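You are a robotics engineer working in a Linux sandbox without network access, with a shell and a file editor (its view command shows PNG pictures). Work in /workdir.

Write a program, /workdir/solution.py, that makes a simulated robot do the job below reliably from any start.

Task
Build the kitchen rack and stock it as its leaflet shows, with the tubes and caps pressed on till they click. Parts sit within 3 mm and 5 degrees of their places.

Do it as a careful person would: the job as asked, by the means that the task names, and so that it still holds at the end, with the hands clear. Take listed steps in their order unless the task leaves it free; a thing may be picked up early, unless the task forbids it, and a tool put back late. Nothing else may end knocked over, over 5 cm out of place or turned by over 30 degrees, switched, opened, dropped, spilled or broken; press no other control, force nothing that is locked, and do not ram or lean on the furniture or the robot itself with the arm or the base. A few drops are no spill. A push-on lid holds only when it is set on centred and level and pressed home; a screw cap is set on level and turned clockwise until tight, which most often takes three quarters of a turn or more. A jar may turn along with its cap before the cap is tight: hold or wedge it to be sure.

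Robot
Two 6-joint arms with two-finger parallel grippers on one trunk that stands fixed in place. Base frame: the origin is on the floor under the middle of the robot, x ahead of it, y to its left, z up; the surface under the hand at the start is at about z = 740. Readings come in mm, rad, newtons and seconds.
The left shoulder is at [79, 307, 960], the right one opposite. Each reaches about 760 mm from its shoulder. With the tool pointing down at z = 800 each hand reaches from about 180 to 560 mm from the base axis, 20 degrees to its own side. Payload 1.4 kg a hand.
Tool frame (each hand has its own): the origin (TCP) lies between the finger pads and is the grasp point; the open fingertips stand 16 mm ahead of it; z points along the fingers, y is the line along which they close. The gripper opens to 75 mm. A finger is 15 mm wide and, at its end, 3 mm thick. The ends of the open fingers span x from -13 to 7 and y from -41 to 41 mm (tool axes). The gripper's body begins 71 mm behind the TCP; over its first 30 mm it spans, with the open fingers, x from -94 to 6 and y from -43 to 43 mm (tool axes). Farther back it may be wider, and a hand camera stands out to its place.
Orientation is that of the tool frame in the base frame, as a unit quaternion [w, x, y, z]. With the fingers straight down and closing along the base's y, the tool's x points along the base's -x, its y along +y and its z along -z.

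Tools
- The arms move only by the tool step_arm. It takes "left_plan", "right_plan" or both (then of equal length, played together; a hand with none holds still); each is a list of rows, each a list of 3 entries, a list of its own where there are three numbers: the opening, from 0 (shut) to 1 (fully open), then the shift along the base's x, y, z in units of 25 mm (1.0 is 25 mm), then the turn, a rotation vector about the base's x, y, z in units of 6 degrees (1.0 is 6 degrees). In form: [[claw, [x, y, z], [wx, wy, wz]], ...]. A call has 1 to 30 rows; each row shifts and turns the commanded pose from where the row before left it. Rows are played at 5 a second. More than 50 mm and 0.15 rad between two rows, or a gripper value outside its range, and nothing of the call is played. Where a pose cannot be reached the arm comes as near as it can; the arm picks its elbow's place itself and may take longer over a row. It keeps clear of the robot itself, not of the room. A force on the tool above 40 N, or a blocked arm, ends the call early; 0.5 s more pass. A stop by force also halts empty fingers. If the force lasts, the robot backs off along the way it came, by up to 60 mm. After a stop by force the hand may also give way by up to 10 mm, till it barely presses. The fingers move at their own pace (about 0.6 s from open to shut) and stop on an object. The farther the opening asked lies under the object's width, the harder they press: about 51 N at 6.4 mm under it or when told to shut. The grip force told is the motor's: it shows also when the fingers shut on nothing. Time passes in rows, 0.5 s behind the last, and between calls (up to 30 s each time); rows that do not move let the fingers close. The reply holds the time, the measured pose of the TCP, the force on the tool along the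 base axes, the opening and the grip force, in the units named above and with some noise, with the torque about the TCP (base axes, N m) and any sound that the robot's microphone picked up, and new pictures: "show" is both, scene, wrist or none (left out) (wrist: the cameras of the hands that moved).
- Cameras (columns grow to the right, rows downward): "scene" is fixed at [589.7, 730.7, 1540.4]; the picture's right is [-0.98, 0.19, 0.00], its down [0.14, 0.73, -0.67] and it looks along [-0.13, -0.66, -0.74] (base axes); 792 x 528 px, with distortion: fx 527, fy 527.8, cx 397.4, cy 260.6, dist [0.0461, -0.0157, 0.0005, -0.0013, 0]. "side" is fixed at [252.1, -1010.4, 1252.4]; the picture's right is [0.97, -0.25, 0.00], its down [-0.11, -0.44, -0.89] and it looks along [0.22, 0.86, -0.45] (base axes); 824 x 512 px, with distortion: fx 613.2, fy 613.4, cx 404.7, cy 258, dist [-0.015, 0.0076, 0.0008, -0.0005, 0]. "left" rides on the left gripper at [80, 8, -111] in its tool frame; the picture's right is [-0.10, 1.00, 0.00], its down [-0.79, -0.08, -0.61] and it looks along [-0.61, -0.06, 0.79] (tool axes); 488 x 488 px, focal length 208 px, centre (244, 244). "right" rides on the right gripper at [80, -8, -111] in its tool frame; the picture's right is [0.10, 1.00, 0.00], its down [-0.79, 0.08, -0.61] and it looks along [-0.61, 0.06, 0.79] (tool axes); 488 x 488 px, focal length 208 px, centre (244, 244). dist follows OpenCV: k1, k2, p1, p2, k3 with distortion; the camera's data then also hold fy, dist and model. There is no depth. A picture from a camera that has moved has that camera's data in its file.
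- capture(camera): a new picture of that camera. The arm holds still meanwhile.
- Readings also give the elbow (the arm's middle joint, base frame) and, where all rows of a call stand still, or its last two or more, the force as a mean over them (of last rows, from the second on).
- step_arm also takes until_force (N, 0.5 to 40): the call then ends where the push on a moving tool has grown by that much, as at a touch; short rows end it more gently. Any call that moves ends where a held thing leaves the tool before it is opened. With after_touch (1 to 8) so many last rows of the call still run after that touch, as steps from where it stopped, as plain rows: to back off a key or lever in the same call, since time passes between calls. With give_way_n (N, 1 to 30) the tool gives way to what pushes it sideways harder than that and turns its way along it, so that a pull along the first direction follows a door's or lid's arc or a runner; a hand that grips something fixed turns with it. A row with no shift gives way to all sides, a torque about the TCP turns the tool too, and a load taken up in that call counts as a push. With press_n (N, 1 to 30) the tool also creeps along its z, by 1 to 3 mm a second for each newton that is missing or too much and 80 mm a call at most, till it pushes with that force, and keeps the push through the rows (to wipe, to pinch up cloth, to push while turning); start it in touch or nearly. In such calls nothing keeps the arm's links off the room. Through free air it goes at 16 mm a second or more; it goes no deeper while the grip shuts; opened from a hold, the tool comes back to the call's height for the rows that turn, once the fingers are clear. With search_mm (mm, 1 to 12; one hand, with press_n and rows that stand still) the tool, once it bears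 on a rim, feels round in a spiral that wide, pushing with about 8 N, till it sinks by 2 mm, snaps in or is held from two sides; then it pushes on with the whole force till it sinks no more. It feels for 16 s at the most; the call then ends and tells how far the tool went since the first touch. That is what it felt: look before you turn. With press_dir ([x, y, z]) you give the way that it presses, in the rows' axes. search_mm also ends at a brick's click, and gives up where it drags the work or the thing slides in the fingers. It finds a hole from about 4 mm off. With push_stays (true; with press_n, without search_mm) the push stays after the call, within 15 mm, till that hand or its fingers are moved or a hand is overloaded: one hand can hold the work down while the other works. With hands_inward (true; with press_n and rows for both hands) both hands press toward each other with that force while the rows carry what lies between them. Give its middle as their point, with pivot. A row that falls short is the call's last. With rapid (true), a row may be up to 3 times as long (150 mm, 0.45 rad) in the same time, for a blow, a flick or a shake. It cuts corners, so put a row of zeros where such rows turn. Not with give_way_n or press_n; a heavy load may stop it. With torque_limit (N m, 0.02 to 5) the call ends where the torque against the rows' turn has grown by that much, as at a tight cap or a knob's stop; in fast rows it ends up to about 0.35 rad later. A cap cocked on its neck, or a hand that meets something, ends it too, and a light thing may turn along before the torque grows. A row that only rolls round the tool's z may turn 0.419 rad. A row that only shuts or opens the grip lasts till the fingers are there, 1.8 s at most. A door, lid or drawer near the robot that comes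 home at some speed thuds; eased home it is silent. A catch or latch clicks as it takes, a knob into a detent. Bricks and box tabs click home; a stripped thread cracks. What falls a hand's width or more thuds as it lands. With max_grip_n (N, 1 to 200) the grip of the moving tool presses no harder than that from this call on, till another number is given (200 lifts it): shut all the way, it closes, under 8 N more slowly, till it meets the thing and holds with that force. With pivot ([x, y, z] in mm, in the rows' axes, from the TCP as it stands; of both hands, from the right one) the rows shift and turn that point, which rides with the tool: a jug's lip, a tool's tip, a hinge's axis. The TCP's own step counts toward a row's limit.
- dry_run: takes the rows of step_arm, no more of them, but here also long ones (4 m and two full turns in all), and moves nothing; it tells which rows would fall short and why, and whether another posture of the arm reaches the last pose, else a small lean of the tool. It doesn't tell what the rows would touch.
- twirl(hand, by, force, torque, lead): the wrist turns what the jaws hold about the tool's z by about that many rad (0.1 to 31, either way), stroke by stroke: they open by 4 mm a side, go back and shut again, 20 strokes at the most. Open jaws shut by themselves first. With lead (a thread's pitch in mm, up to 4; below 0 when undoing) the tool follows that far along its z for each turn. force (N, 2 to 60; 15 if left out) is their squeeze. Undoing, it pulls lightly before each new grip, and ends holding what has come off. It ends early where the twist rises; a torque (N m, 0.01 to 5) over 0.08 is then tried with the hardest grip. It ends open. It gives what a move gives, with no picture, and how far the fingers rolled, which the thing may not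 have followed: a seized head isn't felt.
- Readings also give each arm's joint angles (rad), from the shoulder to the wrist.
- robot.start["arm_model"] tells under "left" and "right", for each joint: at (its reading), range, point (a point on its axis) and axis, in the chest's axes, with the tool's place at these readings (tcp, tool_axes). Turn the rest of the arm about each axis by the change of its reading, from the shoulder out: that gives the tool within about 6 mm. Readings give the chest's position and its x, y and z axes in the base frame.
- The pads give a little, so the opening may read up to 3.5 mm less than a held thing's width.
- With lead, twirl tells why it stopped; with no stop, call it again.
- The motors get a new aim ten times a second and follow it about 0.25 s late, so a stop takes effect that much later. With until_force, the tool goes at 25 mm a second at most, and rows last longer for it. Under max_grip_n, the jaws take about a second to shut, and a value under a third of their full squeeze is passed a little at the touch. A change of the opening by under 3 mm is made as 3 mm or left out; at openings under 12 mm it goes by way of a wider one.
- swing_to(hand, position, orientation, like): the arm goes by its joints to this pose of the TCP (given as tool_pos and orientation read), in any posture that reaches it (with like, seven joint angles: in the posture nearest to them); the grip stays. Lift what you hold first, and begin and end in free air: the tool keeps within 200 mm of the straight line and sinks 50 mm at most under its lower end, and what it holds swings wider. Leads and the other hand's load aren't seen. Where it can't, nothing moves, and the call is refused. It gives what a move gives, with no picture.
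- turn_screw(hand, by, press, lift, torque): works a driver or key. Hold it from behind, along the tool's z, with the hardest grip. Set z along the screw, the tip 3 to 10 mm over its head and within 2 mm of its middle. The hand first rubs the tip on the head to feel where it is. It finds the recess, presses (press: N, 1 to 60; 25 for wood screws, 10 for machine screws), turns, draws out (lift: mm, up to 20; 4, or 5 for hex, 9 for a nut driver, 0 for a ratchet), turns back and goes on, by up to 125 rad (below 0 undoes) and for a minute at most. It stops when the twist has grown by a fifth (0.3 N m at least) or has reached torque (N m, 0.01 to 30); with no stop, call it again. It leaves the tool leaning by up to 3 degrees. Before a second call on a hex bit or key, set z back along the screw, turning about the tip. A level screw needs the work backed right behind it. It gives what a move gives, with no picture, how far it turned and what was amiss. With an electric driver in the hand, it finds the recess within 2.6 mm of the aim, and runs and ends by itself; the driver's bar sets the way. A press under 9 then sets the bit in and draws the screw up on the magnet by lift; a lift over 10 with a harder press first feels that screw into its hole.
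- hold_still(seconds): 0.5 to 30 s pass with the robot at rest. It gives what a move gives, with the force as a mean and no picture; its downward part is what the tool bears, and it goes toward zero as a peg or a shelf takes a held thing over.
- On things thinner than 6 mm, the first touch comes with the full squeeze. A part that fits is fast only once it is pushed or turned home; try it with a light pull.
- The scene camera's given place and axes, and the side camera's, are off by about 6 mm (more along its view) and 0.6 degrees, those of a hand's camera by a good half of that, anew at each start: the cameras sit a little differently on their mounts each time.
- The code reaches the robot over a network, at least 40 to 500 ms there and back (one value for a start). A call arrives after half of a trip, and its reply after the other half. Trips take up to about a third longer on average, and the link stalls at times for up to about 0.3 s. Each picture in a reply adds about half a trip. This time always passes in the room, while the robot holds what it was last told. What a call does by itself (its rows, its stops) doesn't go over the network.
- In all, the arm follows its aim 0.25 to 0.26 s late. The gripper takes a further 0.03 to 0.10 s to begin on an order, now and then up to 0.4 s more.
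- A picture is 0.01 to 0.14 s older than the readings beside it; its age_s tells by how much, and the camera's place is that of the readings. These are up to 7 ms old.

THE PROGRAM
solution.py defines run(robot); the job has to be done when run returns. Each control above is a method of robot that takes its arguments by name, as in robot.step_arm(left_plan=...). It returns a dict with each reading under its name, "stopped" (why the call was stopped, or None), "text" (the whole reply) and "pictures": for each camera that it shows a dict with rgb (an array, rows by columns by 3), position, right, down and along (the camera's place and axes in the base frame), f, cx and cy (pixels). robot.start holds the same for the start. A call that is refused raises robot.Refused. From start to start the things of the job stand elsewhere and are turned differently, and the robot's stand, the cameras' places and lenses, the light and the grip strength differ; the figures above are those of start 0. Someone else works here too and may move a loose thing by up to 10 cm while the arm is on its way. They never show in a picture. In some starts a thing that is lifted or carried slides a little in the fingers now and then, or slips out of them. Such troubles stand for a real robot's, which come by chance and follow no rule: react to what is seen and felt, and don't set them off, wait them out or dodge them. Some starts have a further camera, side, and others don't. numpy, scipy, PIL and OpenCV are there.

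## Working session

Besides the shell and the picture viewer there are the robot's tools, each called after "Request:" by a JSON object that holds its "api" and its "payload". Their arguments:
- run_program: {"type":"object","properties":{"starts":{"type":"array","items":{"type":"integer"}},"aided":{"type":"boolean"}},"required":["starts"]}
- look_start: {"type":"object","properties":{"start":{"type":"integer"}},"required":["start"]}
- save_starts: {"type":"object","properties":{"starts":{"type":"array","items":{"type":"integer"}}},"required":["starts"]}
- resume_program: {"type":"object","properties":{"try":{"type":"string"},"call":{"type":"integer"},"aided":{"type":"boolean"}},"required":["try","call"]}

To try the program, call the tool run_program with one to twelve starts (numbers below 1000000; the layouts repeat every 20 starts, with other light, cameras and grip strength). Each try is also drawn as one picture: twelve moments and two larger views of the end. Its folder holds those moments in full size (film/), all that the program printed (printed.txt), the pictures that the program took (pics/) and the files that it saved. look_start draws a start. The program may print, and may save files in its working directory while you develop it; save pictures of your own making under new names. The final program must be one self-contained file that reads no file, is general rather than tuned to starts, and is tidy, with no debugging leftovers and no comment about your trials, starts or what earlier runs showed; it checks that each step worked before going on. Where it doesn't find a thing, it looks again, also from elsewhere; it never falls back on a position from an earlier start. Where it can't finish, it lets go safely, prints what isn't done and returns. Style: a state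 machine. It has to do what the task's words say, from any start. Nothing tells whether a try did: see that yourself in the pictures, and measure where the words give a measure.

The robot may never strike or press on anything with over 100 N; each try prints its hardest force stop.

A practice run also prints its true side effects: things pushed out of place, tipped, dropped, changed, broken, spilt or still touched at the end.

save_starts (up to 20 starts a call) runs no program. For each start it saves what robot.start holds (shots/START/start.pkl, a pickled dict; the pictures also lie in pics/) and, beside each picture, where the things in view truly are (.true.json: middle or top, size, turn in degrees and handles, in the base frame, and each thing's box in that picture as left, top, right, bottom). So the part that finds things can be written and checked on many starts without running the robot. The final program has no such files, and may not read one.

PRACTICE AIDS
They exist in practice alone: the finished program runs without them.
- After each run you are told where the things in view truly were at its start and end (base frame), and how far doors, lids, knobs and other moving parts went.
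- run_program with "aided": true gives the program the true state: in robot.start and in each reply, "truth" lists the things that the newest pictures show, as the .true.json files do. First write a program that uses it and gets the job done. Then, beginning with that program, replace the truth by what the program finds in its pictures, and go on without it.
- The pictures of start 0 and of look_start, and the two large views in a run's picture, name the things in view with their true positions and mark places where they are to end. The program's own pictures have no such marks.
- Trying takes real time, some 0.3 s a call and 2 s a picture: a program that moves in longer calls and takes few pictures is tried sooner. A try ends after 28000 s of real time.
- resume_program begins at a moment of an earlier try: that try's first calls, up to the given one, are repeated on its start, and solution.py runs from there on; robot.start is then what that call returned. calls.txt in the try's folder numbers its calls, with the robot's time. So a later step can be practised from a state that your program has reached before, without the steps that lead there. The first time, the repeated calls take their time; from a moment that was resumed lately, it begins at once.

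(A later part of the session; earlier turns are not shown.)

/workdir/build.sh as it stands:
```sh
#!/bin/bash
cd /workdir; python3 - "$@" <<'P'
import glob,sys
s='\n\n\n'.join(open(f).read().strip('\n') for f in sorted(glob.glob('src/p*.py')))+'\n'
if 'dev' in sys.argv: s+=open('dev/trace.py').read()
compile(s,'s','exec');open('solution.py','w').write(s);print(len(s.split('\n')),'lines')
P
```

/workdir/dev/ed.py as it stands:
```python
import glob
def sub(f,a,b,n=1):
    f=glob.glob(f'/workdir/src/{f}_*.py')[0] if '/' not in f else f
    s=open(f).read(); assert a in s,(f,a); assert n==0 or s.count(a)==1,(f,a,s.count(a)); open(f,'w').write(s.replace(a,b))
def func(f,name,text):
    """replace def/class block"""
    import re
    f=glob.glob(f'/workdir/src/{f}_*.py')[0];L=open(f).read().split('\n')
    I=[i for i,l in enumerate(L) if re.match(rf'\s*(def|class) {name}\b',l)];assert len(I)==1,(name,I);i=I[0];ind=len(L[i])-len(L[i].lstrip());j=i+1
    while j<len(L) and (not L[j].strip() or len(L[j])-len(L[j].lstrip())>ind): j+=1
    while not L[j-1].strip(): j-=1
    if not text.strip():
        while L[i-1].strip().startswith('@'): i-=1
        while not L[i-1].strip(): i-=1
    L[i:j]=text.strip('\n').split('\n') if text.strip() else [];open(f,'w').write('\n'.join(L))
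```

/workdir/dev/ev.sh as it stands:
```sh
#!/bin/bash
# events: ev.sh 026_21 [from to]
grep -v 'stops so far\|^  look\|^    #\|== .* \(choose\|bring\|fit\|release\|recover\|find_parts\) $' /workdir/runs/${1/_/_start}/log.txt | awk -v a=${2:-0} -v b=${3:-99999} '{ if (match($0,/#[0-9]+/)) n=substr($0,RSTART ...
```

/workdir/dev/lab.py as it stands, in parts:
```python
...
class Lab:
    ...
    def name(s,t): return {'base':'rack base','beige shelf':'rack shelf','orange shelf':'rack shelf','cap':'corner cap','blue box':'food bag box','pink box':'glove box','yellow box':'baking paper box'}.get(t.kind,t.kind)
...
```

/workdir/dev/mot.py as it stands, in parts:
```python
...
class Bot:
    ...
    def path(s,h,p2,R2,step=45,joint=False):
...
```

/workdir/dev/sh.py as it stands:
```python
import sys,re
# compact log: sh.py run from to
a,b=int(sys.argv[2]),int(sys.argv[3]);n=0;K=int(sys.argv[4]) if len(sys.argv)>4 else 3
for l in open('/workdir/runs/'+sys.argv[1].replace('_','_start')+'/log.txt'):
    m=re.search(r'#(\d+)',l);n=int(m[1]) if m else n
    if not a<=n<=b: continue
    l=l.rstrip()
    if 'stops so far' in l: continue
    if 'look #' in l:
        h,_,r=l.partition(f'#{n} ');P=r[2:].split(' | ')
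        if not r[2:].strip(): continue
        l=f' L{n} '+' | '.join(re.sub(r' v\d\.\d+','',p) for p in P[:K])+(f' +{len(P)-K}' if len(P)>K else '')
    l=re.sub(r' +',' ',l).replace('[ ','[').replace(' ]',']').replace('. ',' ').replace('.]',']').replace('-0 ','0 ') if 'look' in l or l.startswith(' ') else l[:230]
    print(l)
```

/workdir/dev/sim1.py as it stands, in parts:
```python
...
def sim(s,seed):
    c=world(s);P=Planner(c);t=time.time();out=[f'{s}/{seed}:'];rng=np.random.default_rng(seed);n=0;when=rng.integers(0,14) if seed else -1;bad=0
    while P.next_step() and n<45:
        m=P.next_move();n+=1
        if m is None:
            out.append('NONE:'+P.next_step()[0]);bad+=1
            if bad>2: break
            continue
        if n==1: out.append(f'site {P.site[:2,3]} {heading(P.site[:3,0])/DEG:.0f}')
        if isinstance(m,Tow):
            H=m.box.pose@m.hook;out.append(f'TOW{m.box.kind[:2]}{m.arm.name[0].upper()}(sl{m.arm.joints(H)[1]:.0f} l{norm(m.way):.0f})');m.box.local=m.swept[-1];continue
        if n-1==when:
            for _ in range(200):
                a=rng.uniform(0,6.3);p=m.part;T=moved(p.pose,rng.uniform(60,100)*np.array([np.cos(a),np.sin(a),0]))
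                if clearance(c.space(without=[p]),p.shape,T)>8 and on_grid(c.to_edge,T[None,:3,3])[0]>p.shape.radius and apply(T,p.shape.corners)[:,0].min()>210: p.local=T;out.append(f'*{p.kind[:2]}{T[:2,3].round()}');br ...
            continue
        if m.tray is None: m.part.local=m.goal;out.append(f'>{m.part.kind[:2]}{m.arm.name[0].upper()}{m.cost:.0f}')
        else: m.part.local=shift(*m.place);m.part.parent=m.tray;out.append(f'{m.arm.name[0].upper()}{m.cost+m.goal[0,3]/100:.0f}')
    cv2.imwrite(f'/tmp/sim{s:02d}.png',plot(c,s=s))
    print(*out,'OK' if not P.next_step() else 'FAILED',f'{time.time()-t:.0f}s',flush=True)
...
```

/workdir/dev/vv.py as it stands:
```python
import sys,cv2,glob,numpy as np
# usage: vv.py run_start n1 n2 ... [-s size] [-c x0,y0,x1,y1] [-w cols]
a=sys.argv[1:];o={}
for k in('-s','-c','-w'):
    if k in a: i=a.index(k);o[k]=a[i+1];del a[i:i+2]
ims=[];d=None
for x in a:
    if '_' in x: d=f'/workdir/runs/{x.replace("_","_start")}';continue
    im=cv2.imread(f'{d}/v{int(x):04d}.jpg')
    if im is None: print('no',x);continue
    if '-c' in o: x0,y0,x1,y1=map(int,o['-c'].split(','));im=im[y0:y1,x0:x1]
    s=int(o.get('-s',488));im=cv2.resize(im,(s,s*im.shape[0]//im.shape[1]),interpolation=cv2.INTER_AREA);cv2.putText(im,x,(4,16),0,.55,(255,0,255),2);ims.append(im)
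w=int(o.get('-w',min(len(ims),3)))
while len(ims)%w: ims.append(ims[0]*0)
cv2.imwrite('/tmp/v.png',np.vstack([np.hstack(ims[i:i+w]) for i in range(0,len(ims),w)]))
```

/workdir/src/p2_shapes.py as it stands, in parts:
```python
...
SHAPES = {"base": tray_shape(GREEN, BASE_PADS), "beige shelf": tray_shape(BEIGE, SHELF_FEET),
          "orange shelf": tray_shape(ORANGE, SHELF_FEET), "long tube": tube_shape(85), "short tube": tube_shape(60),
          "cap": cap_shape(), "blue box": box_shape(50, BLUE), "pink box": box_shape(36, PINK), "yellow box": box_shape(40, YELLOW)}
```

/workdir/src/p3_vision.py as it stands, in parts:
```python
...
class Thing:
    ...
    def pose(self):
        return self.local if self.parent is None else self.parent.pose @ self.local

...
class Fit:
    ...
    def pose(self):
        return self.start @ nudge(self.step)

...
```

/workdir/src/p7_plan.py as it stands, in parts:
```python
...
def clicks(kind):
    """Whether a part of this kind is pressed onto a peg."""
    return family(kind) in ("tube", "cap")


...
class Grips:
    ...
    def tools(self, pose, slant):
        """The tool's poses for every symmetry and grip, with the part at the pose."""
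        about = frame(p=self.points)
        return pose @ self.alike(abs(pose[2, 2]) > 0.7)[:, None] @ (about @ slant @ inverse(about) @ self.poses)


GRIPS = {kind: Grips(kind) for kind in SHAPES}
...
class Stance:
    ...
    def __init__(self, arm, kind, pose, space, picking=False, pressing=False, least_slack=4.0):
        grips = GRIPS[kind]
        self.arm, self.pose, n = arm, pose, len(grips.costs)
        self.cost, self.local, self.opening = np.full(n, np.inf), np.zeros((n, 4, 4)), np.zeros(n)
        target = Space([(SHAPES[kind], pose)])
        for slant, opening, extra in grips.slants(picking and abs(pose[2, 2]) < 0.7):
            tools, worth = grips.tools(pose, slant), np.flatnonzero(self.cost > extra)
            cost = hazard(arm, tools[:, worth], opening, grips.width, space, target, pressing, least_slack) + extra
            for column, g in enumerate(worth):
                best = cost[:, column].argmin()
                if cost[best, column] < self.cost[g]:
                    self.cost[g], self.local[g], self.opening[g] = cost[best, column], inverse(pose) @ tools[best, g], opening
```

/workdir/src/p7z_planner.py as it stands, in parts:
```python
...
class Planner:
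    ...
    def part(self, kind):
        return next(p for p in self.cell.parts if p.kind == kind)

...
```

View /tmp/v.png

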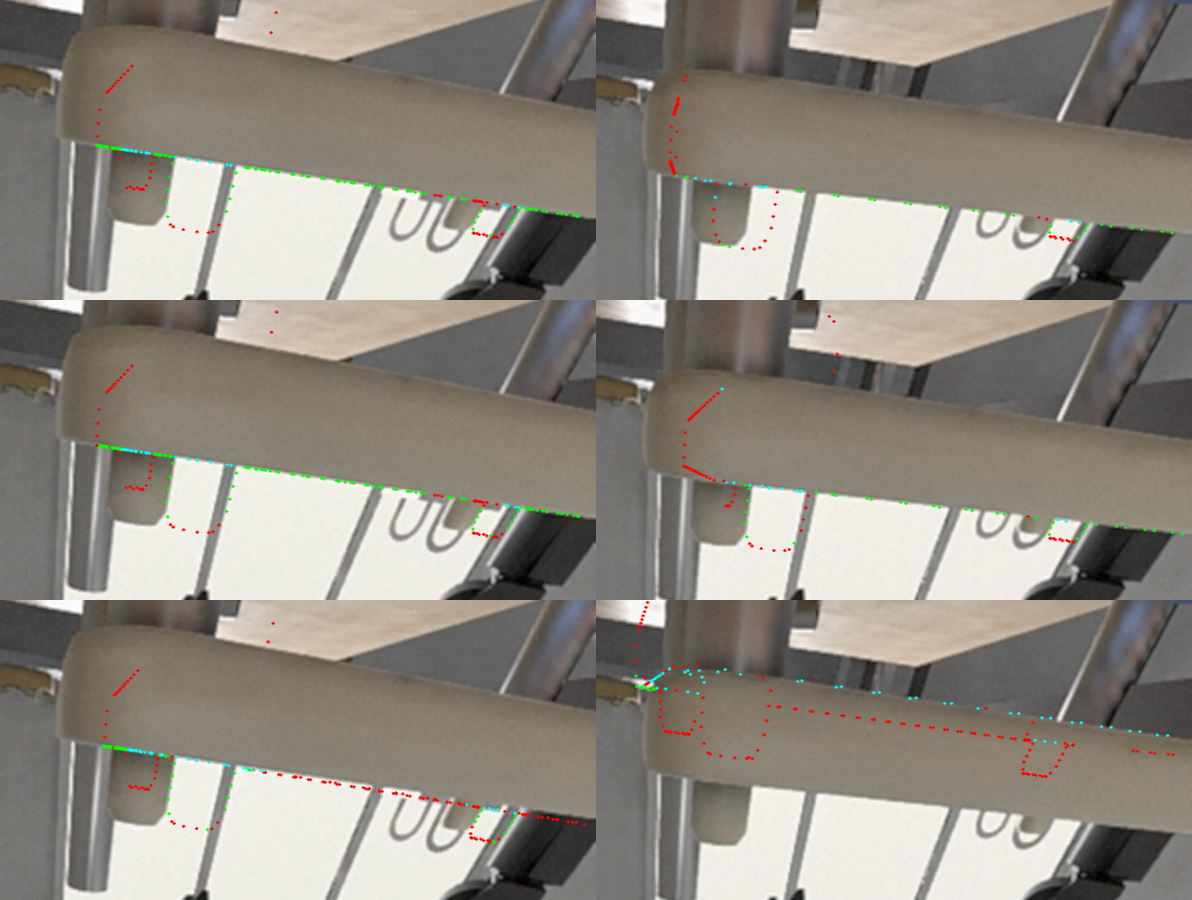

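```bash
cd /workdir; cp /tmp/src_old/p3_vision.py src/; python3 - <<'E'
import sys;sys.path.insert(0,'dev')
from ed import *
sub('p7','''pressing, least_slack) + extra
''','''pressing, least_slack) + extra
            if pressing:
                camera_above_peg = (tools[:, worth] @ arm.camera.local)[..., 2, 3] - pose[2, 3] - SHAPES[kind].low[2]
                cost += np.interp(camera_above_peg, (-20, 0, 25), (8, 4, 0))
''')
sub('dev/sim1.py',"out.append(f'{m.arm.name[0].upper()}{m.cost+m.goal[0,3]/100:.0f}')","h=(m.goal@m.turn@GRIPS[m.part.kind].poses[m.grip]@m.arm.camera.local)[2,3]-m.goal[2,3]-m.part.shape.low[2];out.append(f'{m.arm.name[0].upper()}{m.cost+m.goal[0,3]/100:.0f}'+(f'(h{h:.0f})' if h<25 and clicks(m.part.kind) else ''))")
E
cd dev; export OMP_NUM_THREADS=1; (timeout 280 python3 sim1.py 0 0 1 2 3 4 5 6 7 8 9 > /tmp/a.txt 2>&1 & timeout 280 python3 sim1.py 0 10 11 12 13 14 15 16 17 18 19 > /tmp/b.txt 2>&1; wait); cut -c1-220 /tmp/a.txt /tmp/b.txt
```

```text
0/0: site [340. 140.] 90 >loL5 >loR10 >baL1 >shR6 >shR13 TOWyeR(sl27 l70) R1 L1 L1(h23) L7 L1 L2 L1 R1 R4 R7(h24) R2 R5 L3 R3 L3 R3 R4 OK 10s
1/0: site [370.  90.] 0 >shR8 >shR11 >loL6 >baL1 TOWyeL(sl46 l80) L1 L3 L4 L5 L1 L2 L1 R2 R1 R2 R2 R1 L3 L3 R3 R3 L3 OK 10s
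2/0: site [410.   0.] 90 >shR6 >shR7 >baR1 >caR8 TOWyeL(sl26 l90) L1 L1 L1 L7 L1 L2 R1 R1 R3 R2 R2 R3 R3 L3 R3 L3 L2 OK 10s
3/0: site [340. -40.] 80 >shL5 >shR5 >baL1 TOWyeR(sl2 l120) L1 L1 L1 L8 L2 L4 R2 L2 R3(h19) R4 R2 R1 R3 L3 L4 L3 R7 OK 8s
4/0: site [370. -50.] 0 >caR5 >shL8 >shL11 >baR1 TOWyeR(sl55 l80) L1(h25) R1 L1 L1 L1 L2 R1 L2 L2 R2 R2 R1 L3 R3 R3 R3 R2 OK 9s
5/0: site [350.   0.] 0 >shR4 >shR6 >loR6 >baL1 >piR8 TOWyeL(sl42 l70) L1 R2 L1 L2 L1 L2 R1 R1 R3(h18) R1 R2 R3 L3 R3 L3 R6(h24) L5 OK 10s
6/0: site [370.  70.] 0 >piR6 >baL1 TOWyeL(sl31 l70) L1 L1(h24) L1 L3 L1 L2 R2 R1 R3 R9 R2 R3 L3 L3 R3 L3 L4 OK 11s
7/0: site [370.  50.] 0 >shR7 >loR7 >baL1 >shR8 TOWyeL(sl39 l90) L1 R1(h24) L2 L6 L1 L1 R2 R1 R2 R9(h12) R2 R2 R3 L3 R3 L3 L2 OK 10s
8/0: site [370.  20.] 0 >caL6 >shR6 >baL1 >shL10 >shR7 TOWyeL(sl62 l70) >yeR19 L1 L2 L1 >beL13 L2 L1 L1 L2 R2 R3 R9 R2 R2 R3 L3 L3 L3 R1 OK 14s
9/0: site [380. -10.] 80 >caR6 >piR6 >baL1 TOWyeL(sl52 l50) L1 R2 L2 L1 L1 L1 R1 L2 R1 R1 R2 R2 L3 R3 L3 R3 L4 OK 10s
10/0: site [ 340. -140.] 90 >shR4 >piR5 >baR1 TOWyeL(sl47 l40) L1 R1 L1 L3 L1 L3 R1 L1 R1 R5 R2 R2 R3 L3 L3 R6 L5 OK 12s
11/0: site [370.  80.] 0 >caL5 >shR11 >loR7 >baL1 TOWpiR(sl111 l20) TOWyeL(sl37 l70) L1 R2(h22) L1 L11 L1 L3 R2 R1 R2 R7(h11) R3 R6 L3 L3 L3 R3 L4 OK 11s
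12/0: site [370. -40.] 0 >loL5 >baR1 >piR6 TOWyeL(sl23 l70) >orR22 L1 >beL12 L3 L1 L3 L1 L1 R1 L2 R1 R5 R2 R1 R3 L3 R3 L3 L7 OK 9s
13/0: site [370.  70.] 0 >loL4 >baL1 TOWyeL(sl38 l100) L1 L1 L1 L3 L1 L2 L2 R2 R3 R9 R2 R3 R3 L3 R3 R5 L2 OK 9s
14/0: site [350. -60.] 80 >loR4 >piR7 >baL1 >shR21 TOWyeR(sl23 l80) L1 R1 L1 R1(h24) L1 L2 R1 R1 R2 R4 R2 R1 L3 R3 L3 L6(h25) R5 OK 9s
15/0: site [450. -60.] 90 >shR5 >baL1 >piR6 TOWyeR(sl37 l70) L1 R2 L1 L2 L1 L2 R1 R2 L7 R7 R2 R3 R3 L3 R3 R5 R3 OK 12s
16/0: site [370. -20.] 0 >caR5 >caR6 >shR6 >baL1 >loL28 TOWyeL(sl20 l60) L1 L2 L3 L2 L1 L1 R1 R2(h21) R1 R2 R2 R2 L3 R3 R3 L3 L6 OK 13s
17/0: site [390.   0.] 80 >shR5 >baL1 TOWyeL(sl32 l80) L1 L1 L2 L2 L1 L1 R1 R2 R1 R2 R2 R2 L3 L3 L3 L9(h24) L3 OK 10s
18/0: site [370. -10.] 0 >shR5 >loL7 >baR1 TOWyeR(sl18 l70) L1 L2 L1 L5(h22) L1 L2 R1 R2 R1 R3 R2 R2 L3 R3 L3 R3 R6 OK 13s
19/0: site [340.  80.] 90 >shR7 >loL5 >baL1 >caL6 TOWyeL(sl38 l90) L1 L1 L1 L1 L1 L3 R1 R1 R2 R4 R2 R1 L3 L3 L3 L3 L2 OK 9s
```

```bash
cd /workdir; ./build.sh dev
```

```text
2242 lines
```

Request:
{"api": "run_program", "payload": {"starts": [20,26,28,31,32,33,34,38], "aided": true}}

```text
start 20: the program ran to its end; ended at 2057 s after 865 calls; force stops 0; side effects: none; picture: runs/029_start20/film.png
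truly, at the start (base frame, mm): rack base middle [535.0, -65.0, 757.0], turned -98.0 degrees; rack shelf middle [652.0, 285.0, 762.0], turned -95.0 degrees; rack shelf middle [721.0, -418.0, 762.0], turned -113.0 degrees; food bag box middle [495.0, 255.0, 765.0], turned -75.0 degrees; glove box middle [453.0, -313.0, 758.0], turned -97.0 degrees; baking paper box middle [689.0, -55.0, 760.0], turned -92.0 degrees; long tube middle [674.0, 107.0, 751.0], turned 58.0 degrees; short tube middle [282.0, -424.0, 751.0], turned -72.0 degrees; corner cap middle [301.0, -134.0, 750.0], turned 18.0 degrees; long tube middle [335.0, 169.0, 751.0], turned -106.0 degrees; short tube middle [545.0, -366.0, 751.0], turned -137.0 degrees; corner cap middle [499.0, 111.0, 750.0], turned 19.0 degrees; long tube middle [362.0, 61.0, 751.0], turned -7.0 degrees; short tube middle [358.0, -499.0, 751.0], turned -4.0 degrees; corner cap middle [407.0, -58.0, 750.0], turned -57.0 degrees; long tube middle [306.0, 377.0, 751.0], turned 164.0 degrees
truly, at the end (base frame, mm): rack base middle [402.0, 6.0, 757.0], turned 178.0 degrees; rack shelf middle [402.0, 6.0, 856.0], turned 178.0 degrees; rack shelf middle [721.0, -418.0, 762.0], turned -113.0 degrees; food bag box middle [403.0, 6.0, 772.0], turned -2.0 degrees; glove box middle [453.0, -313.0, 758.0], turned -97.0 degrees; baking paper box middle [579.0, -67.0, 760.0], turned -90.0 degrees; long tube middle [500.0, 59.0, 804.0], turned -156.0 degrees; short tube middle [282.0, -424.0, 751.0], turned -72.0 degrees; corner cap middle [301.0, -134.0, 750.0], turned 18.0 degrees; long tube middle [304.0, -46.0, 804.0], turned 33.0 degrees; short tube middle [545.0, -366.0, 751.0], turned -137.0 degrees; corner cap middle [499.0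, 111.0, 750.0], turned 19.0 degrees; long tube middle [495.0, -53.0, 804.0], turned 130.0 degrees; short tube middle [358.0, -499.0, 751.0], turned -4.0 degrees; corner cap middle [348.0, -250.0, 750.0], turned -104.0 degrees; long tube middle [308.0, 66.0, 804.0], turned 58.0 degrees
take: things have moved around the short tube
choose: not found: short tube
choose: not found: short tube
choose: no way to bring a short tube
choose: no way to bring a short tube
choose: not found: short tube
Not done: 4 x short tube, 1 x pink box, 1 x orange shelf, 4 x cap, 1 x yellow box
END t 2057.4 calls 865 cpu 244

start 26: the program ran to its end; ended at 1271 s after 785 calls; force stops 2, the hardest at 40 N; side effects: none; picture: runs/029_start26/film.png
truly, at the start (base frame, mm): rack base middle [551.0, 110.0, 757.0], turned -90.0 degrees; rack shelf middle [668.0, 392.0, 762.0], turned -90.0 degrees; rack shelf middle [753.0, -274.0, 762.0], turned 99.0 degrees; food bag box middle [518.0, 430.0, 765.0], turned 73.0 degrees; glove box middle [360.0, 81.0, 758.0], turned 43.0 degrees; baking paper box middle [693.0, 70.0, 760.0], turned -92.0 degrees; long tube middle [407.0, 347.0, 751.0], turned -60.0 degrees; short tube middle [599.0, -39.0, 751.0], turned -75.0 degrees; corner cap middle [406.0, 267.0, 750.0], turned -132.0 degrees; long tube middle [559.0, 603.0, 751.0], turned -77.0 degrees; short tube middle [624.0, -105.0, 751.0], turned 57.0 degrees; corner cap middle [379.0, -89.0, 750.0], turned 151.0 degrees; long tube middle [409.0, 454.0, 751.0], turned -129.0 degrees; short tube middle [448.0, -140.0, 751.0], turned -149.0 degrees; corner cap middle [384.0, -203.0, 750.0], turned 126.0 degrees; long tube middle [483.0, 277.0, 751.0], turned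 -89.0 degrees
truly, at the end (base frame, mm): rack base middle [372.0, 89.0, 757.0], turned 3.0 degrees; rack shelf middle [372.0, 90.0, 856.0], turned -177.0 degrees; rack shelf middle [372.0, 90.0, 934.0], turned -177.0 degrees; food bag box middle [372.0, 89.0, 772.0], turned 2.0 degrees; glove box middle [372.0, 90.0, 868.0], turned 3.0 degrees; baking paper box middle [372.0, 89.0, 948.0], turned 2.0 degrees; long tube middle [274.0, 141.0, 804.0], turned 99.0 degrees; short tube middle [279.0, 29.0, 894.0], turned -71.0 degrees; corner cap middle [465.0, 150.0, 953.0], turned -164.0 degrees; long tube middle [279.0, 29.0, 804.0], turned 41.0 degrees; short tube middle [466.0, 150.0, 894.0], turned 125.0 degrees; corner cap middle [279.0, 30.0, 953.0], turned 137.0 degrees; long tube middle [471.0, 38.0, 804.0], turned -142.0 degrees; short tube middle [274.0, 141.0, 894.0], turned -49.0 degrees; corner cap middle [274.0, 142.0, 953.0], turned 153.0 degrees; long tube middle [466.0, 149.0, 804.0], turned 98.0 degrees
take: the right hand met something
take: things have moved around the short tube
The rack is built and stocked.
END t 1270.8 calls 785 cpu 103

start 28: the program ran to its end; ended at 639 s after 333 calls; force stops 0; side effects: none; picture: runs/029_start28/film.png
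truly, at the start (base frame, mm): rack base middle [522.0, 2.0, 757.0], turned -88.0 degrees; rack shelf middle [767.0, 319.0, 762.0], turned 0.0 degrees; rack shelf middle [682.0, -367.0, 762.0], turned 91.0 degrees; food bag box middle [460.0, 177.0, 765.0], turned 176.0 degrees; glove box middle [490.0, -200.0, 758.0], turned -24.0 degrees; baking paper box middle [668.0, 132.0, 760.0], turned 75.0 degrees; long tube middle [619.0, 382.0, 751.0], turned 138.0 degrees; short tube middle [304.0, 136.0, 751.0], turned -109.0 degrees; corner cap middle [445.0, 380.0, 750.0], turned 59.0 degrees; long tube middle [491.0, 314.0, 751.0], turned -120.0 degrees; short tube middle [366.0, -97.0, 751.0], turned -76.0 degrees; corner cap middle [359.0, 61.0, 750.0], turned 94.0 degrees; long tube middle [516.0, 466.0, 751.0], turned 30.0 degrees; short tube middle [412.0, -304.0, 751.0], turned -58.0 degrees; corner cap middle [563.0, 243.0, 750.0], turned 119.0 degrees; long tube middle [278.0, 225.0, 751.0], turned 121.0 degrees
truly, at the end (base frame, mm): rack base middle [367.0, 17.0, 757.0], turned 180.0 degrees; rack shelf middle [767.0, 319.0, 762.0], turned 0.0 degrees; rack shelf middle [682.0, -367.0, 762.0], turned 91.0 degrees; food bag box middle [316.0, 325.0, 765.0], turned -176.0 degrees; glove box middle [490.0, -200.0, 758.0], turned -24.0 degrees; baking paper box middle [364.0, -577.0, 760.0], turned -43.0 degrees; long tube middle [619.0, 382.0, 751.0], turned 138.0 degrees; short tube middle [314.0, 421.0, 751.0], turned -66.0 degrees; corner cap middle [445.0, 380.0, 750.0], turned 59.0 degrees; long tube middle [271.0, 74.0, 804.0], turned 72.0 degrees; short tube middle [413.0, -437.0, 751.0], turned -112.0 degrees; corner cap middle [294.0, -200.0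, 750.0], turned 156.0 degrees; long tube middle [463.0, 73.0, 804.0], turned -145.0 degrees; short tube middle [412.0, -304.0, 751.0], turned -58.0 degrees; corner cap middle [563.0, 243.0, 750.0], turned 119.0 degrees; long tube middle [463.0, -39.0, 804.0], turned -141.0 degrees
choose: no way to bring a long tube
choose: no way to bring a long tube
choose: no way to bring a long tube
choose: no way to bring a long tube
choose: no way to bring a long tube
choose: no way to bring a long tube
Not done: 1 x long tube, 1 x blue box, 1 x beige shelf, 4 x short tube, 1 x pink box, 1 x orange shelf, 4 x cap, 1 x yellow box
END t 639.0 calls 333 cpu 75

start 31: the program ran to its end; ended at 1461 s after 916 calls; force stops 3, the hardest at 40 N; side effects: none; picture: runs/029_start31/film.png
truly, at the start (base frame, mm): rack base middle [551.0, 110.0, 757.0], turned -90.0 degrees; rack shelf middle [734.0, 478.0, 762.0], turned -160.0 degrees; rack shelf middle [767.0, -222.0, 762.0], turned -172.0 degrees; food bag box middle [480.0, 400.0, 765.0], turned 158.0 degrees; glove box middle [595.0, -182.0, 758.0], turned -90.0 degrees; baking paper box middle [684.0, 74.0, 760.0], turned -89.0 degrees; long tube middle [401.0, 235.0, 751.0], turned 117.0 degrees; short tube middle [493.0, -212.0, 751.0], turned -57.0 degrees; corner cap middle [509.0, -69.0, 750.0], turned -20.0 degrees; long tube middle [299.0, 61.0, 751.0], turned 123.0 degrees; short tube middle [419.0, 81.0, 751.0], turned -116.0 degrees; corner cap middle [526.0, 263.0, 750.0], turned 68.0 degrees; long tube middle [568.0, 543.0, 751.0], turned 2.0 degrees; short tube middle [331.0, -117.0, 751.0], turned 172.0 degrees; corner cap middle [402.0, 12.0, 750.0], turned 146.0 degrees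; long tube middle [337.0, 565.0, 751.0], turned 7.0 degrees
truly, at the end (base frame, mm): rack base middle [357.0, -138.0, 757.0], turned -99.0 degrees; rack shelf middle [357.0, -138.0, 856.0], turned 81.0 degrees; rack shelf middle [357.0, -138.0, 934.0], turned -99.0 degrees; food bag box middle [357.0, -139.0, 772.0], turned 81.0 degrees; glove box middle [357.0, -138.0, 868.0], turned -99.0 degrees; baking paper box middle [356.0, -138.0, 948.0], turned -99.0 degrees; long tube middle [427.0, -52.0, 804.0], turned 69.0 degrees; short tube middle [317.0, -35.0, 894.0], turned -70.0 degrees; corner cap middle [397.0, -242.0, 953.0], turned -60.0 degrees; long tube middle [287.0, -225.0, 804.0], turned 57.0 degrees; short tube middle [427.0, -52.0, 894.0], turned 68.0 degrees; corner cap middle [316.0, -34.0, 953.0], turned -57.0 degrees; long tube middle [316.0, -35.0, 804.0], turned 54.0 degrees; short tube middle [397.0, -242.0, 894.0], turned -98.0 degrees; corner cap middle [286.0, -224.0, 953.0], turned 145.0 degrees; long tube middle [397.0, -242.0, 804.0], turned 80.0 degrees
take: things have moved around the cap
fit: the long tube does not go home
take: the right hand met something
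take: things have moved around the pink box
The rack is built and stocked.
END t 1461.1 calls 916 cpu 100

start 32: the program ran to its end; ended at 1420 s after 839 calls; force stops 0; side effects: none; picture: runs/029_start32/film.png
truly, at the start (base frame, mm): rack base middle [557.0, 42.0, 757.0], turned -93.0 degrees; rack shelf middle [769.0, 348.0, 762.0], turned 176.0 degrees; rack shelf middle [753.0, -378.0, 762.0], turned -95.0 degrees; food bag box middle [561.0, 413.0, 765.0], turned -63.0 degrees; glove box middle [629.0, -166.0, 758.0], turned -30.0 degrees; baking paper box middle [696.0, 16.0, 760.0], turned -87.0 degrees; long tube middle [295.0, 27.0, 751.0], turned -39.0 degrees; short tube middle [506.0, -312.0, 751.0], turned 103.0 degrees; corner cap middle [328.0, 179.0, 750.0], turned 91.0 degrees; long tube middle [487.0, 225.0, 751.0], turned 176.0 degrees; short tube middle [438.0, 131.0, 751.0], turned -154.0 degrees; corner cap middle [672.0, 234.0, 750.0], turned -13.0 degrees; long tube middle [376.0, 280.0, 751.0], turned -60.0 degrees; short tube middle [428.0, -390.0, 751.0], turned -56.0 degrees; corner cap middle [416.0, -281.0, 750.0], turned 9.0 degrees; long tube middle [580.0, 225.0, 751.0], turned 22.0 degrees
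truly, at the end (base frame, mm): rack base middle [389.0, 3.0, 757.0], turned 169.0 degrees; rack shelf middle [389.0, 3.0, 856.0], turned 169.0 degrees; rack shelf middle [388.0, 4.0, 934.0], turned -11.0 degrees; food bag box middle [389.0, 2.0, 772.0], turned -12.0 degrees; glove box middle [389.0, 4.0, 868.0], turned -12.0 degrees; baking paper box middle [581.0, 29.0, 760.0], turned -99.0 degrees; long tube middle [472.0, -71.0, 804.0], turned -78.0 degrees; short tube middle [306.0, 77.0, 894.0], turned -48.0 degrees; corner cap middle [494.0, 39.0, 953.0], turned 167.0 degrees; long tube middle [306.0, 77.0, 804.0], turned 34.0 degrees; short tube middle [494.0, 39.0, 894.0], turned 84.0 degrees; corner cap middle [305.0, 78.0, 953.0], turned -75.0 degrees; long tube middle [494.0, 39.0, 804.0], turned 59.0 degrees; short tube middle [472.0, -71.0, 894.0], turned 136.0 degrees; corner cap middle [283.0, -32.0, 953.0], turned 114.0 degrees; long tube middle [284.0, -33.0, 804.0], turned 34.0 degrees
choose: no way to bring a yellow box
choose: no way to bring a yellow box
choose: no way to bring a yellow box
choose: no way to bring a yellow box
choose: no way to bring a yellow box
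choose: no way to bring a yellow box
Not done: 1 x yellow box
END t 1420.1 calls 839 cpu 84

start 33: the program ran to its end; ended at 1598 s after 774 calls; force stops 0; side effects: none; picture: runs/029_start33/film.png
truly, at the start (base frame, mm): rack base middle [560.0, 78.0, 757.0], turned -93.0 degrees; rack shelf middle [717.0, 480.0, 762.0], turned 139.0 degrees; rack shelf middle [760.0, -280.0, 762.0], turned 82.0 degrees; food bag box middle [497.0, 425.0, 765.0], turned -106.0 degrees; glove box middle [496.0, -190.0, 758.0], turned -89.0 degrees; baking paper box middle [699.0, 141.0, 760.0], turned -94.0 degrees; long tube middle [462.0, 246.0, 751.0], turned 106.0 degrees; short tube middle [338.0, 216.0, 751.0], turned -89.0 degrees; corner cap middle [688.0, -24.0, 750.0], turned -7.0 degrees; long tube middle [384.0, 102.0, 751.0], turned 81.0 degrees; short tube middle [633.0, -118.0, 751.0], turned 17.0 degrees; corner cap middle [716.0, 305.0, 750.0], turned 8.0 degrees; long tube middle [262.0, 323.0, 751.0], turned 106.0 degrees; short tube middle [333.0, -111.0, 751.0], turned 134.0 degrees; corner cap middle [372.0, -44.0, 750.0], turned 66.0 degrees; long tube middle [565.0, 282.0, 751.0], turned -67.0 degrees
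truly, at the end (base frame, mm): rack base middle [342.0, -135.0, 757.0], turned -90.0 degrees; rack shelf middle [342.0, -134.0, 856.0], turned 90.0 degrees; rack shelf middle [342.0, -134.0, 934.0], turned 90.0 degrees; food bag box middle [342.0, -135.0, 772.0], turned 90.0 degrees; glove box middle [341.0, -134.0, 868.0], turned 89.0 degrees; baking paper box middle [342.0, -134.0, 948.0], turned 90.0 degrees; long tube middle [397.0, -231.0, 804.0], turned -95.0 degrees; short tube middle [398.0, -38.0, 894.0], turned 66.0 degrees; corner cap middle [397.0, -230.0, 953.0], turned -82.0 degrees; long tube middle [398.0, -39.0, 804.0], turned 53.0 degrees; short tube middle [285.0, -230.0, 894.0], turned -90.0 degrees; corner cap middle [285.0, -229.0, 953.0], turned -90.0 degrees; long tube middle [285.0, -230.0, 804.0], turned 54.0 degrees; short tube middle [397.0, -230.0, 894.0], turned -77.0 degrees; corner cap middle [398.0, -38.0, 953.0], turned 90.0 degrees; long tube middle [286.0, -38.0, 804.0], turned 53.0 degrees
bring: the left arm was stopped on its way
bring: the left arm was stopped on its way
The rack is built and stocked.
END t 1597.6 calls 774 cpu 82

start 34: the program ran to its end; ended at 1909 s after 834 calls; force stops 0; side effects: none; picture: runs/029_start34/film.png
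truly, at the start (base frame, mm): rack base middle [551.0, -40.0, 757.0], turned -90.0 degrees; rack shelf middle [656.0, 301.0, 762.0], turned -90.0 degrees; rack shelf middle [623.0, -365.0, 762.0], turned -96.0 degrees; food bag box middle [352.0, 428.0, 765.0], turned -6.0 degrees; glove box middle [398.0, -142.0, 758.0], turned 72.0 degrees; baking paper box middle [712.0, -98.0, 760.0], turned -87.0 degrees; long tube middle [289.0, 230.0, 751.0], turned 146.0 degrees; short tube middle [629.0, -195.0, 751.0], turned -179.0 degrees; corner cap middle [448.0, 120.0, 750.0], turned 93.0 degrees; long tube middle [383.0, 12.0, 751.0], turned -119.0 degrees; short tube middle [466.0, -362.0, 751.0], turned 103.0 degrees; corner cap middle [422.0, 277.0, 750.0], turned -103.0 degrees; long tube middle [416.0, 191.0, 751.0], turned 148.0 degrees; short tube middle [466.0, -282.0, 751.0], turned 136.0 degrees; corner cap middle [716.0, 86.0, 750.0], turned -67.0 degrees; long tube middle [530.0, 201.0, 751.0], turned 174.0 degrees
truly, at the end (base frame, mm): rack base middle [365.0, -64.0, 757.0], turned -99.0 degrees; rack shelf middle [364.0, -65.0, 856.0], turned -99.0 degrees; rack shelf middle [623.0, -365.0, 762.0], turned -96.0 degrees; food bag box middle [364.0, -65.0, 772.0], turned -100.0 degrees; glove box middle [290.0, -583.0, 758.0], turned -53.0 degrees; baking paper box middle [580.0, -132.0, 760.0], turned -86.0 degrees; long tube middle [325.0, 39.0, 804.0], turned 81.0 degrees; short tube middle [398.0, 2.0, 880.0], turned -61.0 degrees; corner cap middle [448.0, 120.0, 750.0], turned 93.0 degrees; long tube middle [436.0, 21.0, 804.0], turned -98.0 degrees; short tube middle [293.0, -150.0, 894.0], turned -63.0 degrees; corner cap middle [422.0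, 277.0, 750.0], turned -103.0 degrees; long tube middle [404.0, -168.0, 804.0], turned -100.0 degrees; short tube middle [435.0, 21.0, 894.0], turned -61.0 degrees; corner cap middle [328.0, 225.0, 750.0], turned -11.0 degrees; long tube middle [294.0, -150.0, 804.0], turned 44.0 degrees
bring: the left arm was stopped on its way
bring: the right arm was stopped on its way
choose: not found: short tube
choose: not found: short tube
choose: not found: short tube
choose: not found: short tube
Not done: 1 x short tube, 1 x pink box, 1 x orange shelf, 4 x cap, 1 x yellow box
END t 1909.2 calls 834 cpu 270

start 38: the program ran to its end; ended at 2871 s after 1024 calls; force stops 0; side effects: none; picture: runs/029_start38/film.png
truly, at the start (base frame, mm): rack base middle [561.0, -42.0, 757.0], turned -90.0 degrees; rack shelf middle [660.0, 286.0, 762.0], turned -94.0 degrees; rack shelf middle [689.0, -443.0, 762.0], turned 10.0 degrees; food bag box middle [477.0, 369.0, 765.0], turned 102.0 degrees; glove box middle [429.0, -295.0, 758.0], turned -107.0 degrees; baking paper box middle [693.0, -25.0, 760.0], turned -89.0 degrees; long tube middle [264.0, 52.0, 751.0], turned -62.0 degrees; short tube middle [405.0, -68.0, 751.0], turned -76.0 degrees; corner cap middle [596.0, 129.0, 750.0], turned -40.0 degrees; long tube middle [323.0, 125.0, 751.0], turned 112.0 degrees; short tube middle [532.0, -196.0, 751.0], turned 90.0 degrees; corner cap middle [408.0, 130.0, 750.0], turned -150.0 degrees; long tube middle [489.0, 176.0, 751.0], turned 138.0 degrees; short tube middle [419.0, -490.0, 751.0], turned 34.0 degrees; corner cap middle [442.0, -151.0, 750.0], turned -131.0 degrees; long tube middle [340.0, 252.0, 751.0], turned 155.0 degrees
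truly, at the end (base frame, mm): rack base middle [386.0, -37.0, 757.0], turned -171.0 degrees; rack shelf middle [387.0, -38.0, 856.0], turned -171.0 degrees; rack shelf middle [689.0, -443.0, 762.0], turned 10.0 degrees; food bag box middle [388.0, -37.0, 772.0], turned 9.0 degrees; glove box middle [429.0, -295.0, 758.0], turned -107.0 degrees; baking paper box middle [251.0, -684.0, 760.0], turned 115.0 degrees; long tube middle [472.0, 33.0, 804.0], turned 82.0 degrees; short tube middle [274.0, -492.0, 751.0], turned -133.0 degrees; corner cap middle [596.0, 129.0, 750.0], turned -40.0 degrees; long tube middle [283.0, 3.0, 804.0], turned 69.0 degrees; short tube middle [532.0, -196.0, 751.0], turned 90.0 degrees; corner cap middle [408.0, 130.0, 750.0], turned -150.0 degrees; long tube middle [300.0, -108.0, 804.0], turned 43.0 degrees; short tube middle [419.0, -490.0, 751.0], turned 34.0 degrees; corner cap middle [442.0, -151.0, 750.0], turned -131.0 degrees; long tube middle [490.0, -78.0, 804.0], turned 67.0 degrees
choose: no way to bring a short tube
choose: no way to bring a short tube
choose: no way to bring a short tube
choose: no way to bring a short tube
choose: not found: short tube
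choose: not found: short tube
Not done: 4 x short tube, 1 x pink box, 1 x orange shelf, 4 x cap, 1 x yellow box
END t 2870.5 calls 1024 cpu 358
```

```bash
cd /workdir; dev/ev.sh 029_20 0 9999 40 | cut -c1-120; echo; dev/ev.sh 029_38 0 9999 40 | cut -c1-120
```

```text
#0 look_around 
#23 cap left cost 5 from [376 -62 739] to [344 272 740] table grip 3 open 42/42 sl 59 136
take: things have moved around the cap
#34 cap right cost 4 from [291 -95 740] to [320 -256 740] table grip 3 open 42/42 sl 95 120
#55 long tube right cost 4 from [328 58 750] to [248 -616 750] table grip 12 open 40/40 sl 47 181
#74 base right cost 0 from [505 -67 742] to [370 0 743] table grip 20 open 20/20 sl 79 42
#94 tow yellow box right [660 -55 739] way [-69 -5 -0] z [0, 0, -0]
#103 tow yellow box right [590 -62 739] way [-39 -5 -0] z [0, 0, -0]
#111 long tube right cost -4 from [246 -615 750] to [466 -57 803] base grip 15 open 40/40 sl 87 58
#148 long tube left cost -3 from [273 376 750] to [466 56 803] base grip 14 open 40/40 sl 79 55
fit: the long tube does not go home
#225 long tube left cost -2 from [303 169 750] to [277 53 803] base grip 0 open 40/40 sl 62 90
fit: the long tube does not go home
#297 short tube right cost 9 from [521 -371 750] to [248 -592 750] table grip 12 open 40/40 sl 61 195
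take: things have moved around the short tube
#377 long tube left cost 16 from [644 108 750] to [464 440 750] table grip 14 open 68/40 sl 15 190
#394 long tube left cost -2 from [463 441 750] to [477 61 803] base grip 14 open 40/40 sl 190 44
#445 long tube left cost -2 from [302 162 751] to [275 -57 803] base grip 0 open 40/40 sl 62 47
#481 long tube left cost 0 from [275 377 751] to [278 60 803] base grip 0 open 40/40 sl 144 89
#517 blue box left cost -3 from [463 255 740] to [375 3 746] base grip 12 open 75/75 sl 117 72
#543 beige shelf left cost -3 from [620 288 752] to [373 4 845] base grip 43 open 20/20 sl 69 79
choose: not found: short tube
choose: not found: short tube
choose: no way to bring a short tube
choose: no way to bring a short tube
choose: not found: short tube
#862 give_up 
Not done: 4 x short tube, 1 x pink box, 1 x orange shelf, 4 x cap, 1 x yellow box
END t 2057 calls 865 cpu 244

#0 look_around 
#18 short tube right cost 3 from [397 -69 750] to [272 -496 750] table grip 11 open 40/40 sl 61 183
#36 base right cost 0 from [554 -42 743] to [380 -40 743] table grip 20 open 20/20 sl 44 60
#57 tow yellow box right [687 -23 739] way [-66 -21 -0] z [0, 0, -0]
#66 tow yellow box right [624 -49 739] way [-39 -4 -0] z [0, 0, -0]
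#74 tow yellow box right [589 -55 739] way [-29 -4 -0] z [0, 0, -0]
#82 yellow box right cost 7 from [563 -58 740] to [248 -688 740] table grip 18 open 75/75 sl 17 151
#99 long tube left cost -3 from [332 253 750] to [465 31 803] base grip 0 open 40/40 sl 165 50
take: things have moved around the long tube
#111 long tube left cost -3 from [370 327 750] to [484 -81 803] base grip 0 open 40/40 sl 70 67
#147 long tube left cost -2 from [481 176 751] to [292 -112 803] base grip 15 open 40/40 sl 120 76
#190 long tube left cost -0 from [256 51 750] to [466 31 803] base grip 13 open 40/40 sl 21 68
#225 long tube left cost -0 from [312 125 750] to [274 1 803] base grip 8 open 40/40 sl 137 50
#266 blue box left cost -3 from [469 371 739] to [380 -39 747] base grip 12 open 75/75 sl 64 48
#306 beige shelf left cost -3 from [653 288 751] to [380 -38 846] base grip 48 open 20/20 sl 51 67
#333 short tube right cost -3 from [488 -454 750] to [484 -79 895] beige shelf grip 15 open 40/40 sl 171 38
take: things have moved around the short tube
#410 short tube right cost -1 from [527 -196 751] to [292 -108 895] beige shelf grip 13 open 40/40 sl 132 88
take: things have moved around the short tube
#484 short tube right cost -2 from [528 -194 751] to [466 34 895] beige shelf grip 15 open 40/40 sl 168 31
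take: things have moved around the short tube
choose: not found: short tube
choose: no way to bring a short tube
choose: no way to bring a short tube
choose: no way to bring a short tube
choose: no way to bring a short tube
choose: no way to bring a short tube
choose: not found: short tube
choose: not found: short tube
#1021 give_up 
Not done: 4 x short tube, 1 x pink box, 1 x orange shelf, 4 x cap, 1 x yellow box
END t 2870 calls 1024 cpu 358
```

```bash
cd /workdir; python3 dev/sh.py 029_38 333 338 5 | cut -c1-420 | head -5; python3 dev/sh.py 029_38 410 414 5 | cut -c1-420 | head -4;  python3 dev/sh.py 029_20 297 302 5 | cut -c1-420 | head -4; grep -h '^ *?? \|!! ' runs/029_start33/log.txt runs/029_start34/log.txt runs/029_start26/log.txt runs/029_start31/log.txt | grep -v 'snap$\|stops so far' | cut -c1-230 | head -20
```

```text
 L333 base q0.96 n21 s0.4 [0 0.4 -0.2][0.1 0 -0.1] T[6 1 -2]y0t0/0 | blue box q0.99 n13 s1.3 [0 -1.1 0.1][-0.1 0 -0] T[7 1 0]y0t0/0 | long tub q0.67 n7 s0.9 [0 0.5 -0.1][0 0 -0] T[5 0 0]t180/180 | beige sh q0.81 n121 s1.1 [0.4 0 1.9][0 0 -0.1] T[7 0 -2]y0t0/0
== #333 t595.0 choose
== #333 t595.0 take short tube right cost -3.3 from [ 488.  -454.6  750.9] to [484.5 -79.5 895.8] beige shelf grip 15 at [0. 0. 0.] open 40.0/40.0 z [0.74, -0.05, -0.67] -> z [-0.17, 0.65, -0.74] x [-0.19, 0.72, 0.67] slack 171 38
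take: things have moved around the short tube
 L337 orange s q0.86 n113 s2.2 f0.72 [3.2 -0.3 -1.6][0.1 0.4 -0.1] T[1 3 0]y0t0/0 | pink box q0.76 n22 s1.2 f0.14 [1.1 -1.4 -0.1][0 -0.1 -0.1] T[5 2 0]y-1t0/0 | short tu q0.56 n71 s2.3 [-0.6 1 0.3][0.8 0.1 0.1] T[4 4 0]t90/90 | short tu NO q0.56 n71 s1.0 f0.40 [-0.6 1 0.2][0.9 0.1 0.1] T[3 4 0]t90/90 | short tu NO q0.52 n71 s0.4 [-0.1 0.4 0.2][-0.5 0 0] T[-70 -35 0]t90/90 +1
== #410 t837.1 choose
== #410 t837.1 take short tube right cost -1.7 from [ 527.8 -196.1  751. ] to [ 292.9 -108.9  895.8] beige shelf grip 13 at [0. 0. 0.] open 40.0/40.0 z [0.5, 0.0, -0.87] -> z [-0.04, 0.86, -0.5] x [-0.03, 0.5, 0.87] slack 132 88
take: things have moved around the short tube
 L414 pink box NO q0.80 n20 s1.5 f0.00 [1.1 -0.4 0.3][0 0.1 0.2] T[5 1 0]y-0t0/0 | cap q0.69 n22 s1.1 f0.10 [0.9 0.9 -0.4][0.1 0 0.1] | cap q0.64 n30 s0.6 [0 0.5 0.2][0.1 0 -0.1] T[5 0 0]t0/0 | cap NO q0.64 n30 s0.3 f0.21 [0 0.5 0.1][0.1 0 -0] T[5 0 0]t0/0 | short tu NO q0.50 n69 s0.3 [0 -0.5 0][0.4 -0.1 0] T[4 0 0]t90/90 +1
== #297 t525.8 find_parts
== #297 t525.8 choose
== #297 t525.8 take short tube right cost 9.3 from [ 521.3 -371.6  750.9] to [ 248.  -592.   750.9] table grip 12 at [0. 0. 0.] open 40.0/40.0 z [0.17, -0.19, -0.97] -> z [0.14, -0.22, -0.97] x [-0.52, 0.81, -0.26] slack 61 195
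take: things have moved around the short tube
   ?? #323 stopped in row 6 (left hand): the held thing left the tool; the commanded pose is now the measured one
   !! #323 t717.1 stopped in row 6 (left hand): the held thing left the tool; the commanded pose is now the measured one 
   ?? #341 stopped in row 15 (left hand): the held thing left the tool; the commanded pose is now the measured one
   !! #341 t757.1 stopped in row 15 (left hand): the held thing left the tool; the commanded pose is now the measured one 
   ?? #295 stopped in row 7 (left hand): the held thing left the tool; the commanded pose is now the measured one
   !! #295 t520.1 stopped in row 7 (left hand): the held thing left the tool; the commanded pose is now the measured one 
   ?? #341 stopped in row 6 (left hand): the held thing left the tool; the commanded pose is now the measured one
   !! #341 t602.0 stopped in row 6 (left hand): the held thing left the tool; the commanded pose is now the measured one 
   ?? #500 stopped in row 5 (right hand): the held thing left the tool; the commanded pose is now the measured one
   !! #500 t846.1 stopped in row 5 (right hand): the held thing left the tool; the commanded pose is now the measured one 
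   ?? #105 stopped in row 3 (right hand): the force on the tool passed its limit at 40 N (the readings are from after the stop); the commanded pose is now the measured one
   !! #105 t238.8 stopped in row 3 (right hand): the force on the tool passed its limit at 40 N (the readings are from after the stop); the commanded pose is now the measured one 
   ?? #108 stopped in row 4 (right hand): the force on the tool passed its limit at 40 N (the readings are from after the stop); the commanded pose is now the measured one
   !! #108 t242.4 stopped in row 4 (right hand): the force on the tool passed its limit at 40 N (the readings are from after the stop); the commanded pose is now the measured one 
   ?? #562 stopped in row 4 (right hand): the force on the tool passed its limit at 40 N (the readings are from after the stop); the commanded pose is now the measured one
   !! #562 t938.8 stopped in row 4 (right hand): the force on the tool passed its limit at 40 N (the readings are from after the stop); the commanded pose is now the measured one 
   ?? #565 stopped in row 5 (right hand): the force on the tool passed its limit at 40 N (the readings are from after the stop); the commanded pose is now the measured one
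   !! #565 t943.3 stopped in row 5 (right hand): the force on the tool passed its limit at 40 N (the readings are from after the stop); the commanded pose is now the measured one 
   ?? #567 right hand out of reach, approached as far as the arm can: row 5 (row 5: joint 4 at its end (1 is at the shoulder); short by 6.0 mm and 0.0 rad)
   ?? #571 stopped in row 4 (right hand): the force on the tool passed its limit at 40 N (the readings are from after the stop); the commanded pose is now the measured one
```

```bash
cd /workdir; grep -h 'look #\(337\|414\) ' runs/029_start38/log.txt | tr '|' '\n' | grep short | cut -c1-60; python3 dev/sh.py 029_20 299 306 9 | tr '|' '\n' | grep 'short\|^ L' | cut -c1-100 | head -8; python3 dev/vv.py 029_38 337 414 -s 500 -w 2; cp /tmp/v.png /tmp/v1.png; ls runs/029_start20/v03[0-1]*| head -3; python3 dev/vv.py 029_20 $(ls runs/029_start20/v0[23]*.jpg | sed 's/.*v0//; s/.jpg//' | awk '$1>297' | head -2) -s 500 -w 2; python3 -c "
import cv2,numpy as np;cv2.imwrite('/tmp/v.png',np.vstack([cv2.imread('/tmp/v1.png'),cv2.imread('/tmp/v.png')]))"
```

```text
 short tu q0.56 n71 s2.3 [-0.6  1.   0.3][0.8 0.1 0.1] T[4 4
 short tu NO q0.56 n71 s1.0 f0.40 v0.96 [-0.6  1.   0.2][0.9
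 short tu NO q0.52 n71 s0.4 [-0.1  0.4  0.2][-0.5 -0.   0. ]
 short tu NO q0.52 n71 s0.4 f0.17 v1.00 [-0.1  0.4  0.2][-0.
 short tu NO q0.50 n69 s0.3 [ 0.  -0.5  0. ][ 0.4 -0.1  0. ]
 short tu NO q0.50 n69 s0.2 f0.17 v1.00 [ 0.  -0.5  0. ][ 0.
 L300 orange s q0.76 n83 s1.6 f0.53 [0.5 0 -1.2][0.3 0.2 -0.2] T[23 3 0]y-1t0/0 
 short tu NO q0.47 n64 s1.2 [0 -0.5 2.1][-2.6 0.1 0] T[24 6 0]t90/90 
 short tu NO q0.47 n64 s0.5 f0.18 [0 -0.5 2.1][-2.7 0.1 0] T[24 6 0]t90/90
runs/029_start20/v0300.jpg
runs/029_start20/v0306.jpg
runs/029_start20/v0308.jpg
```

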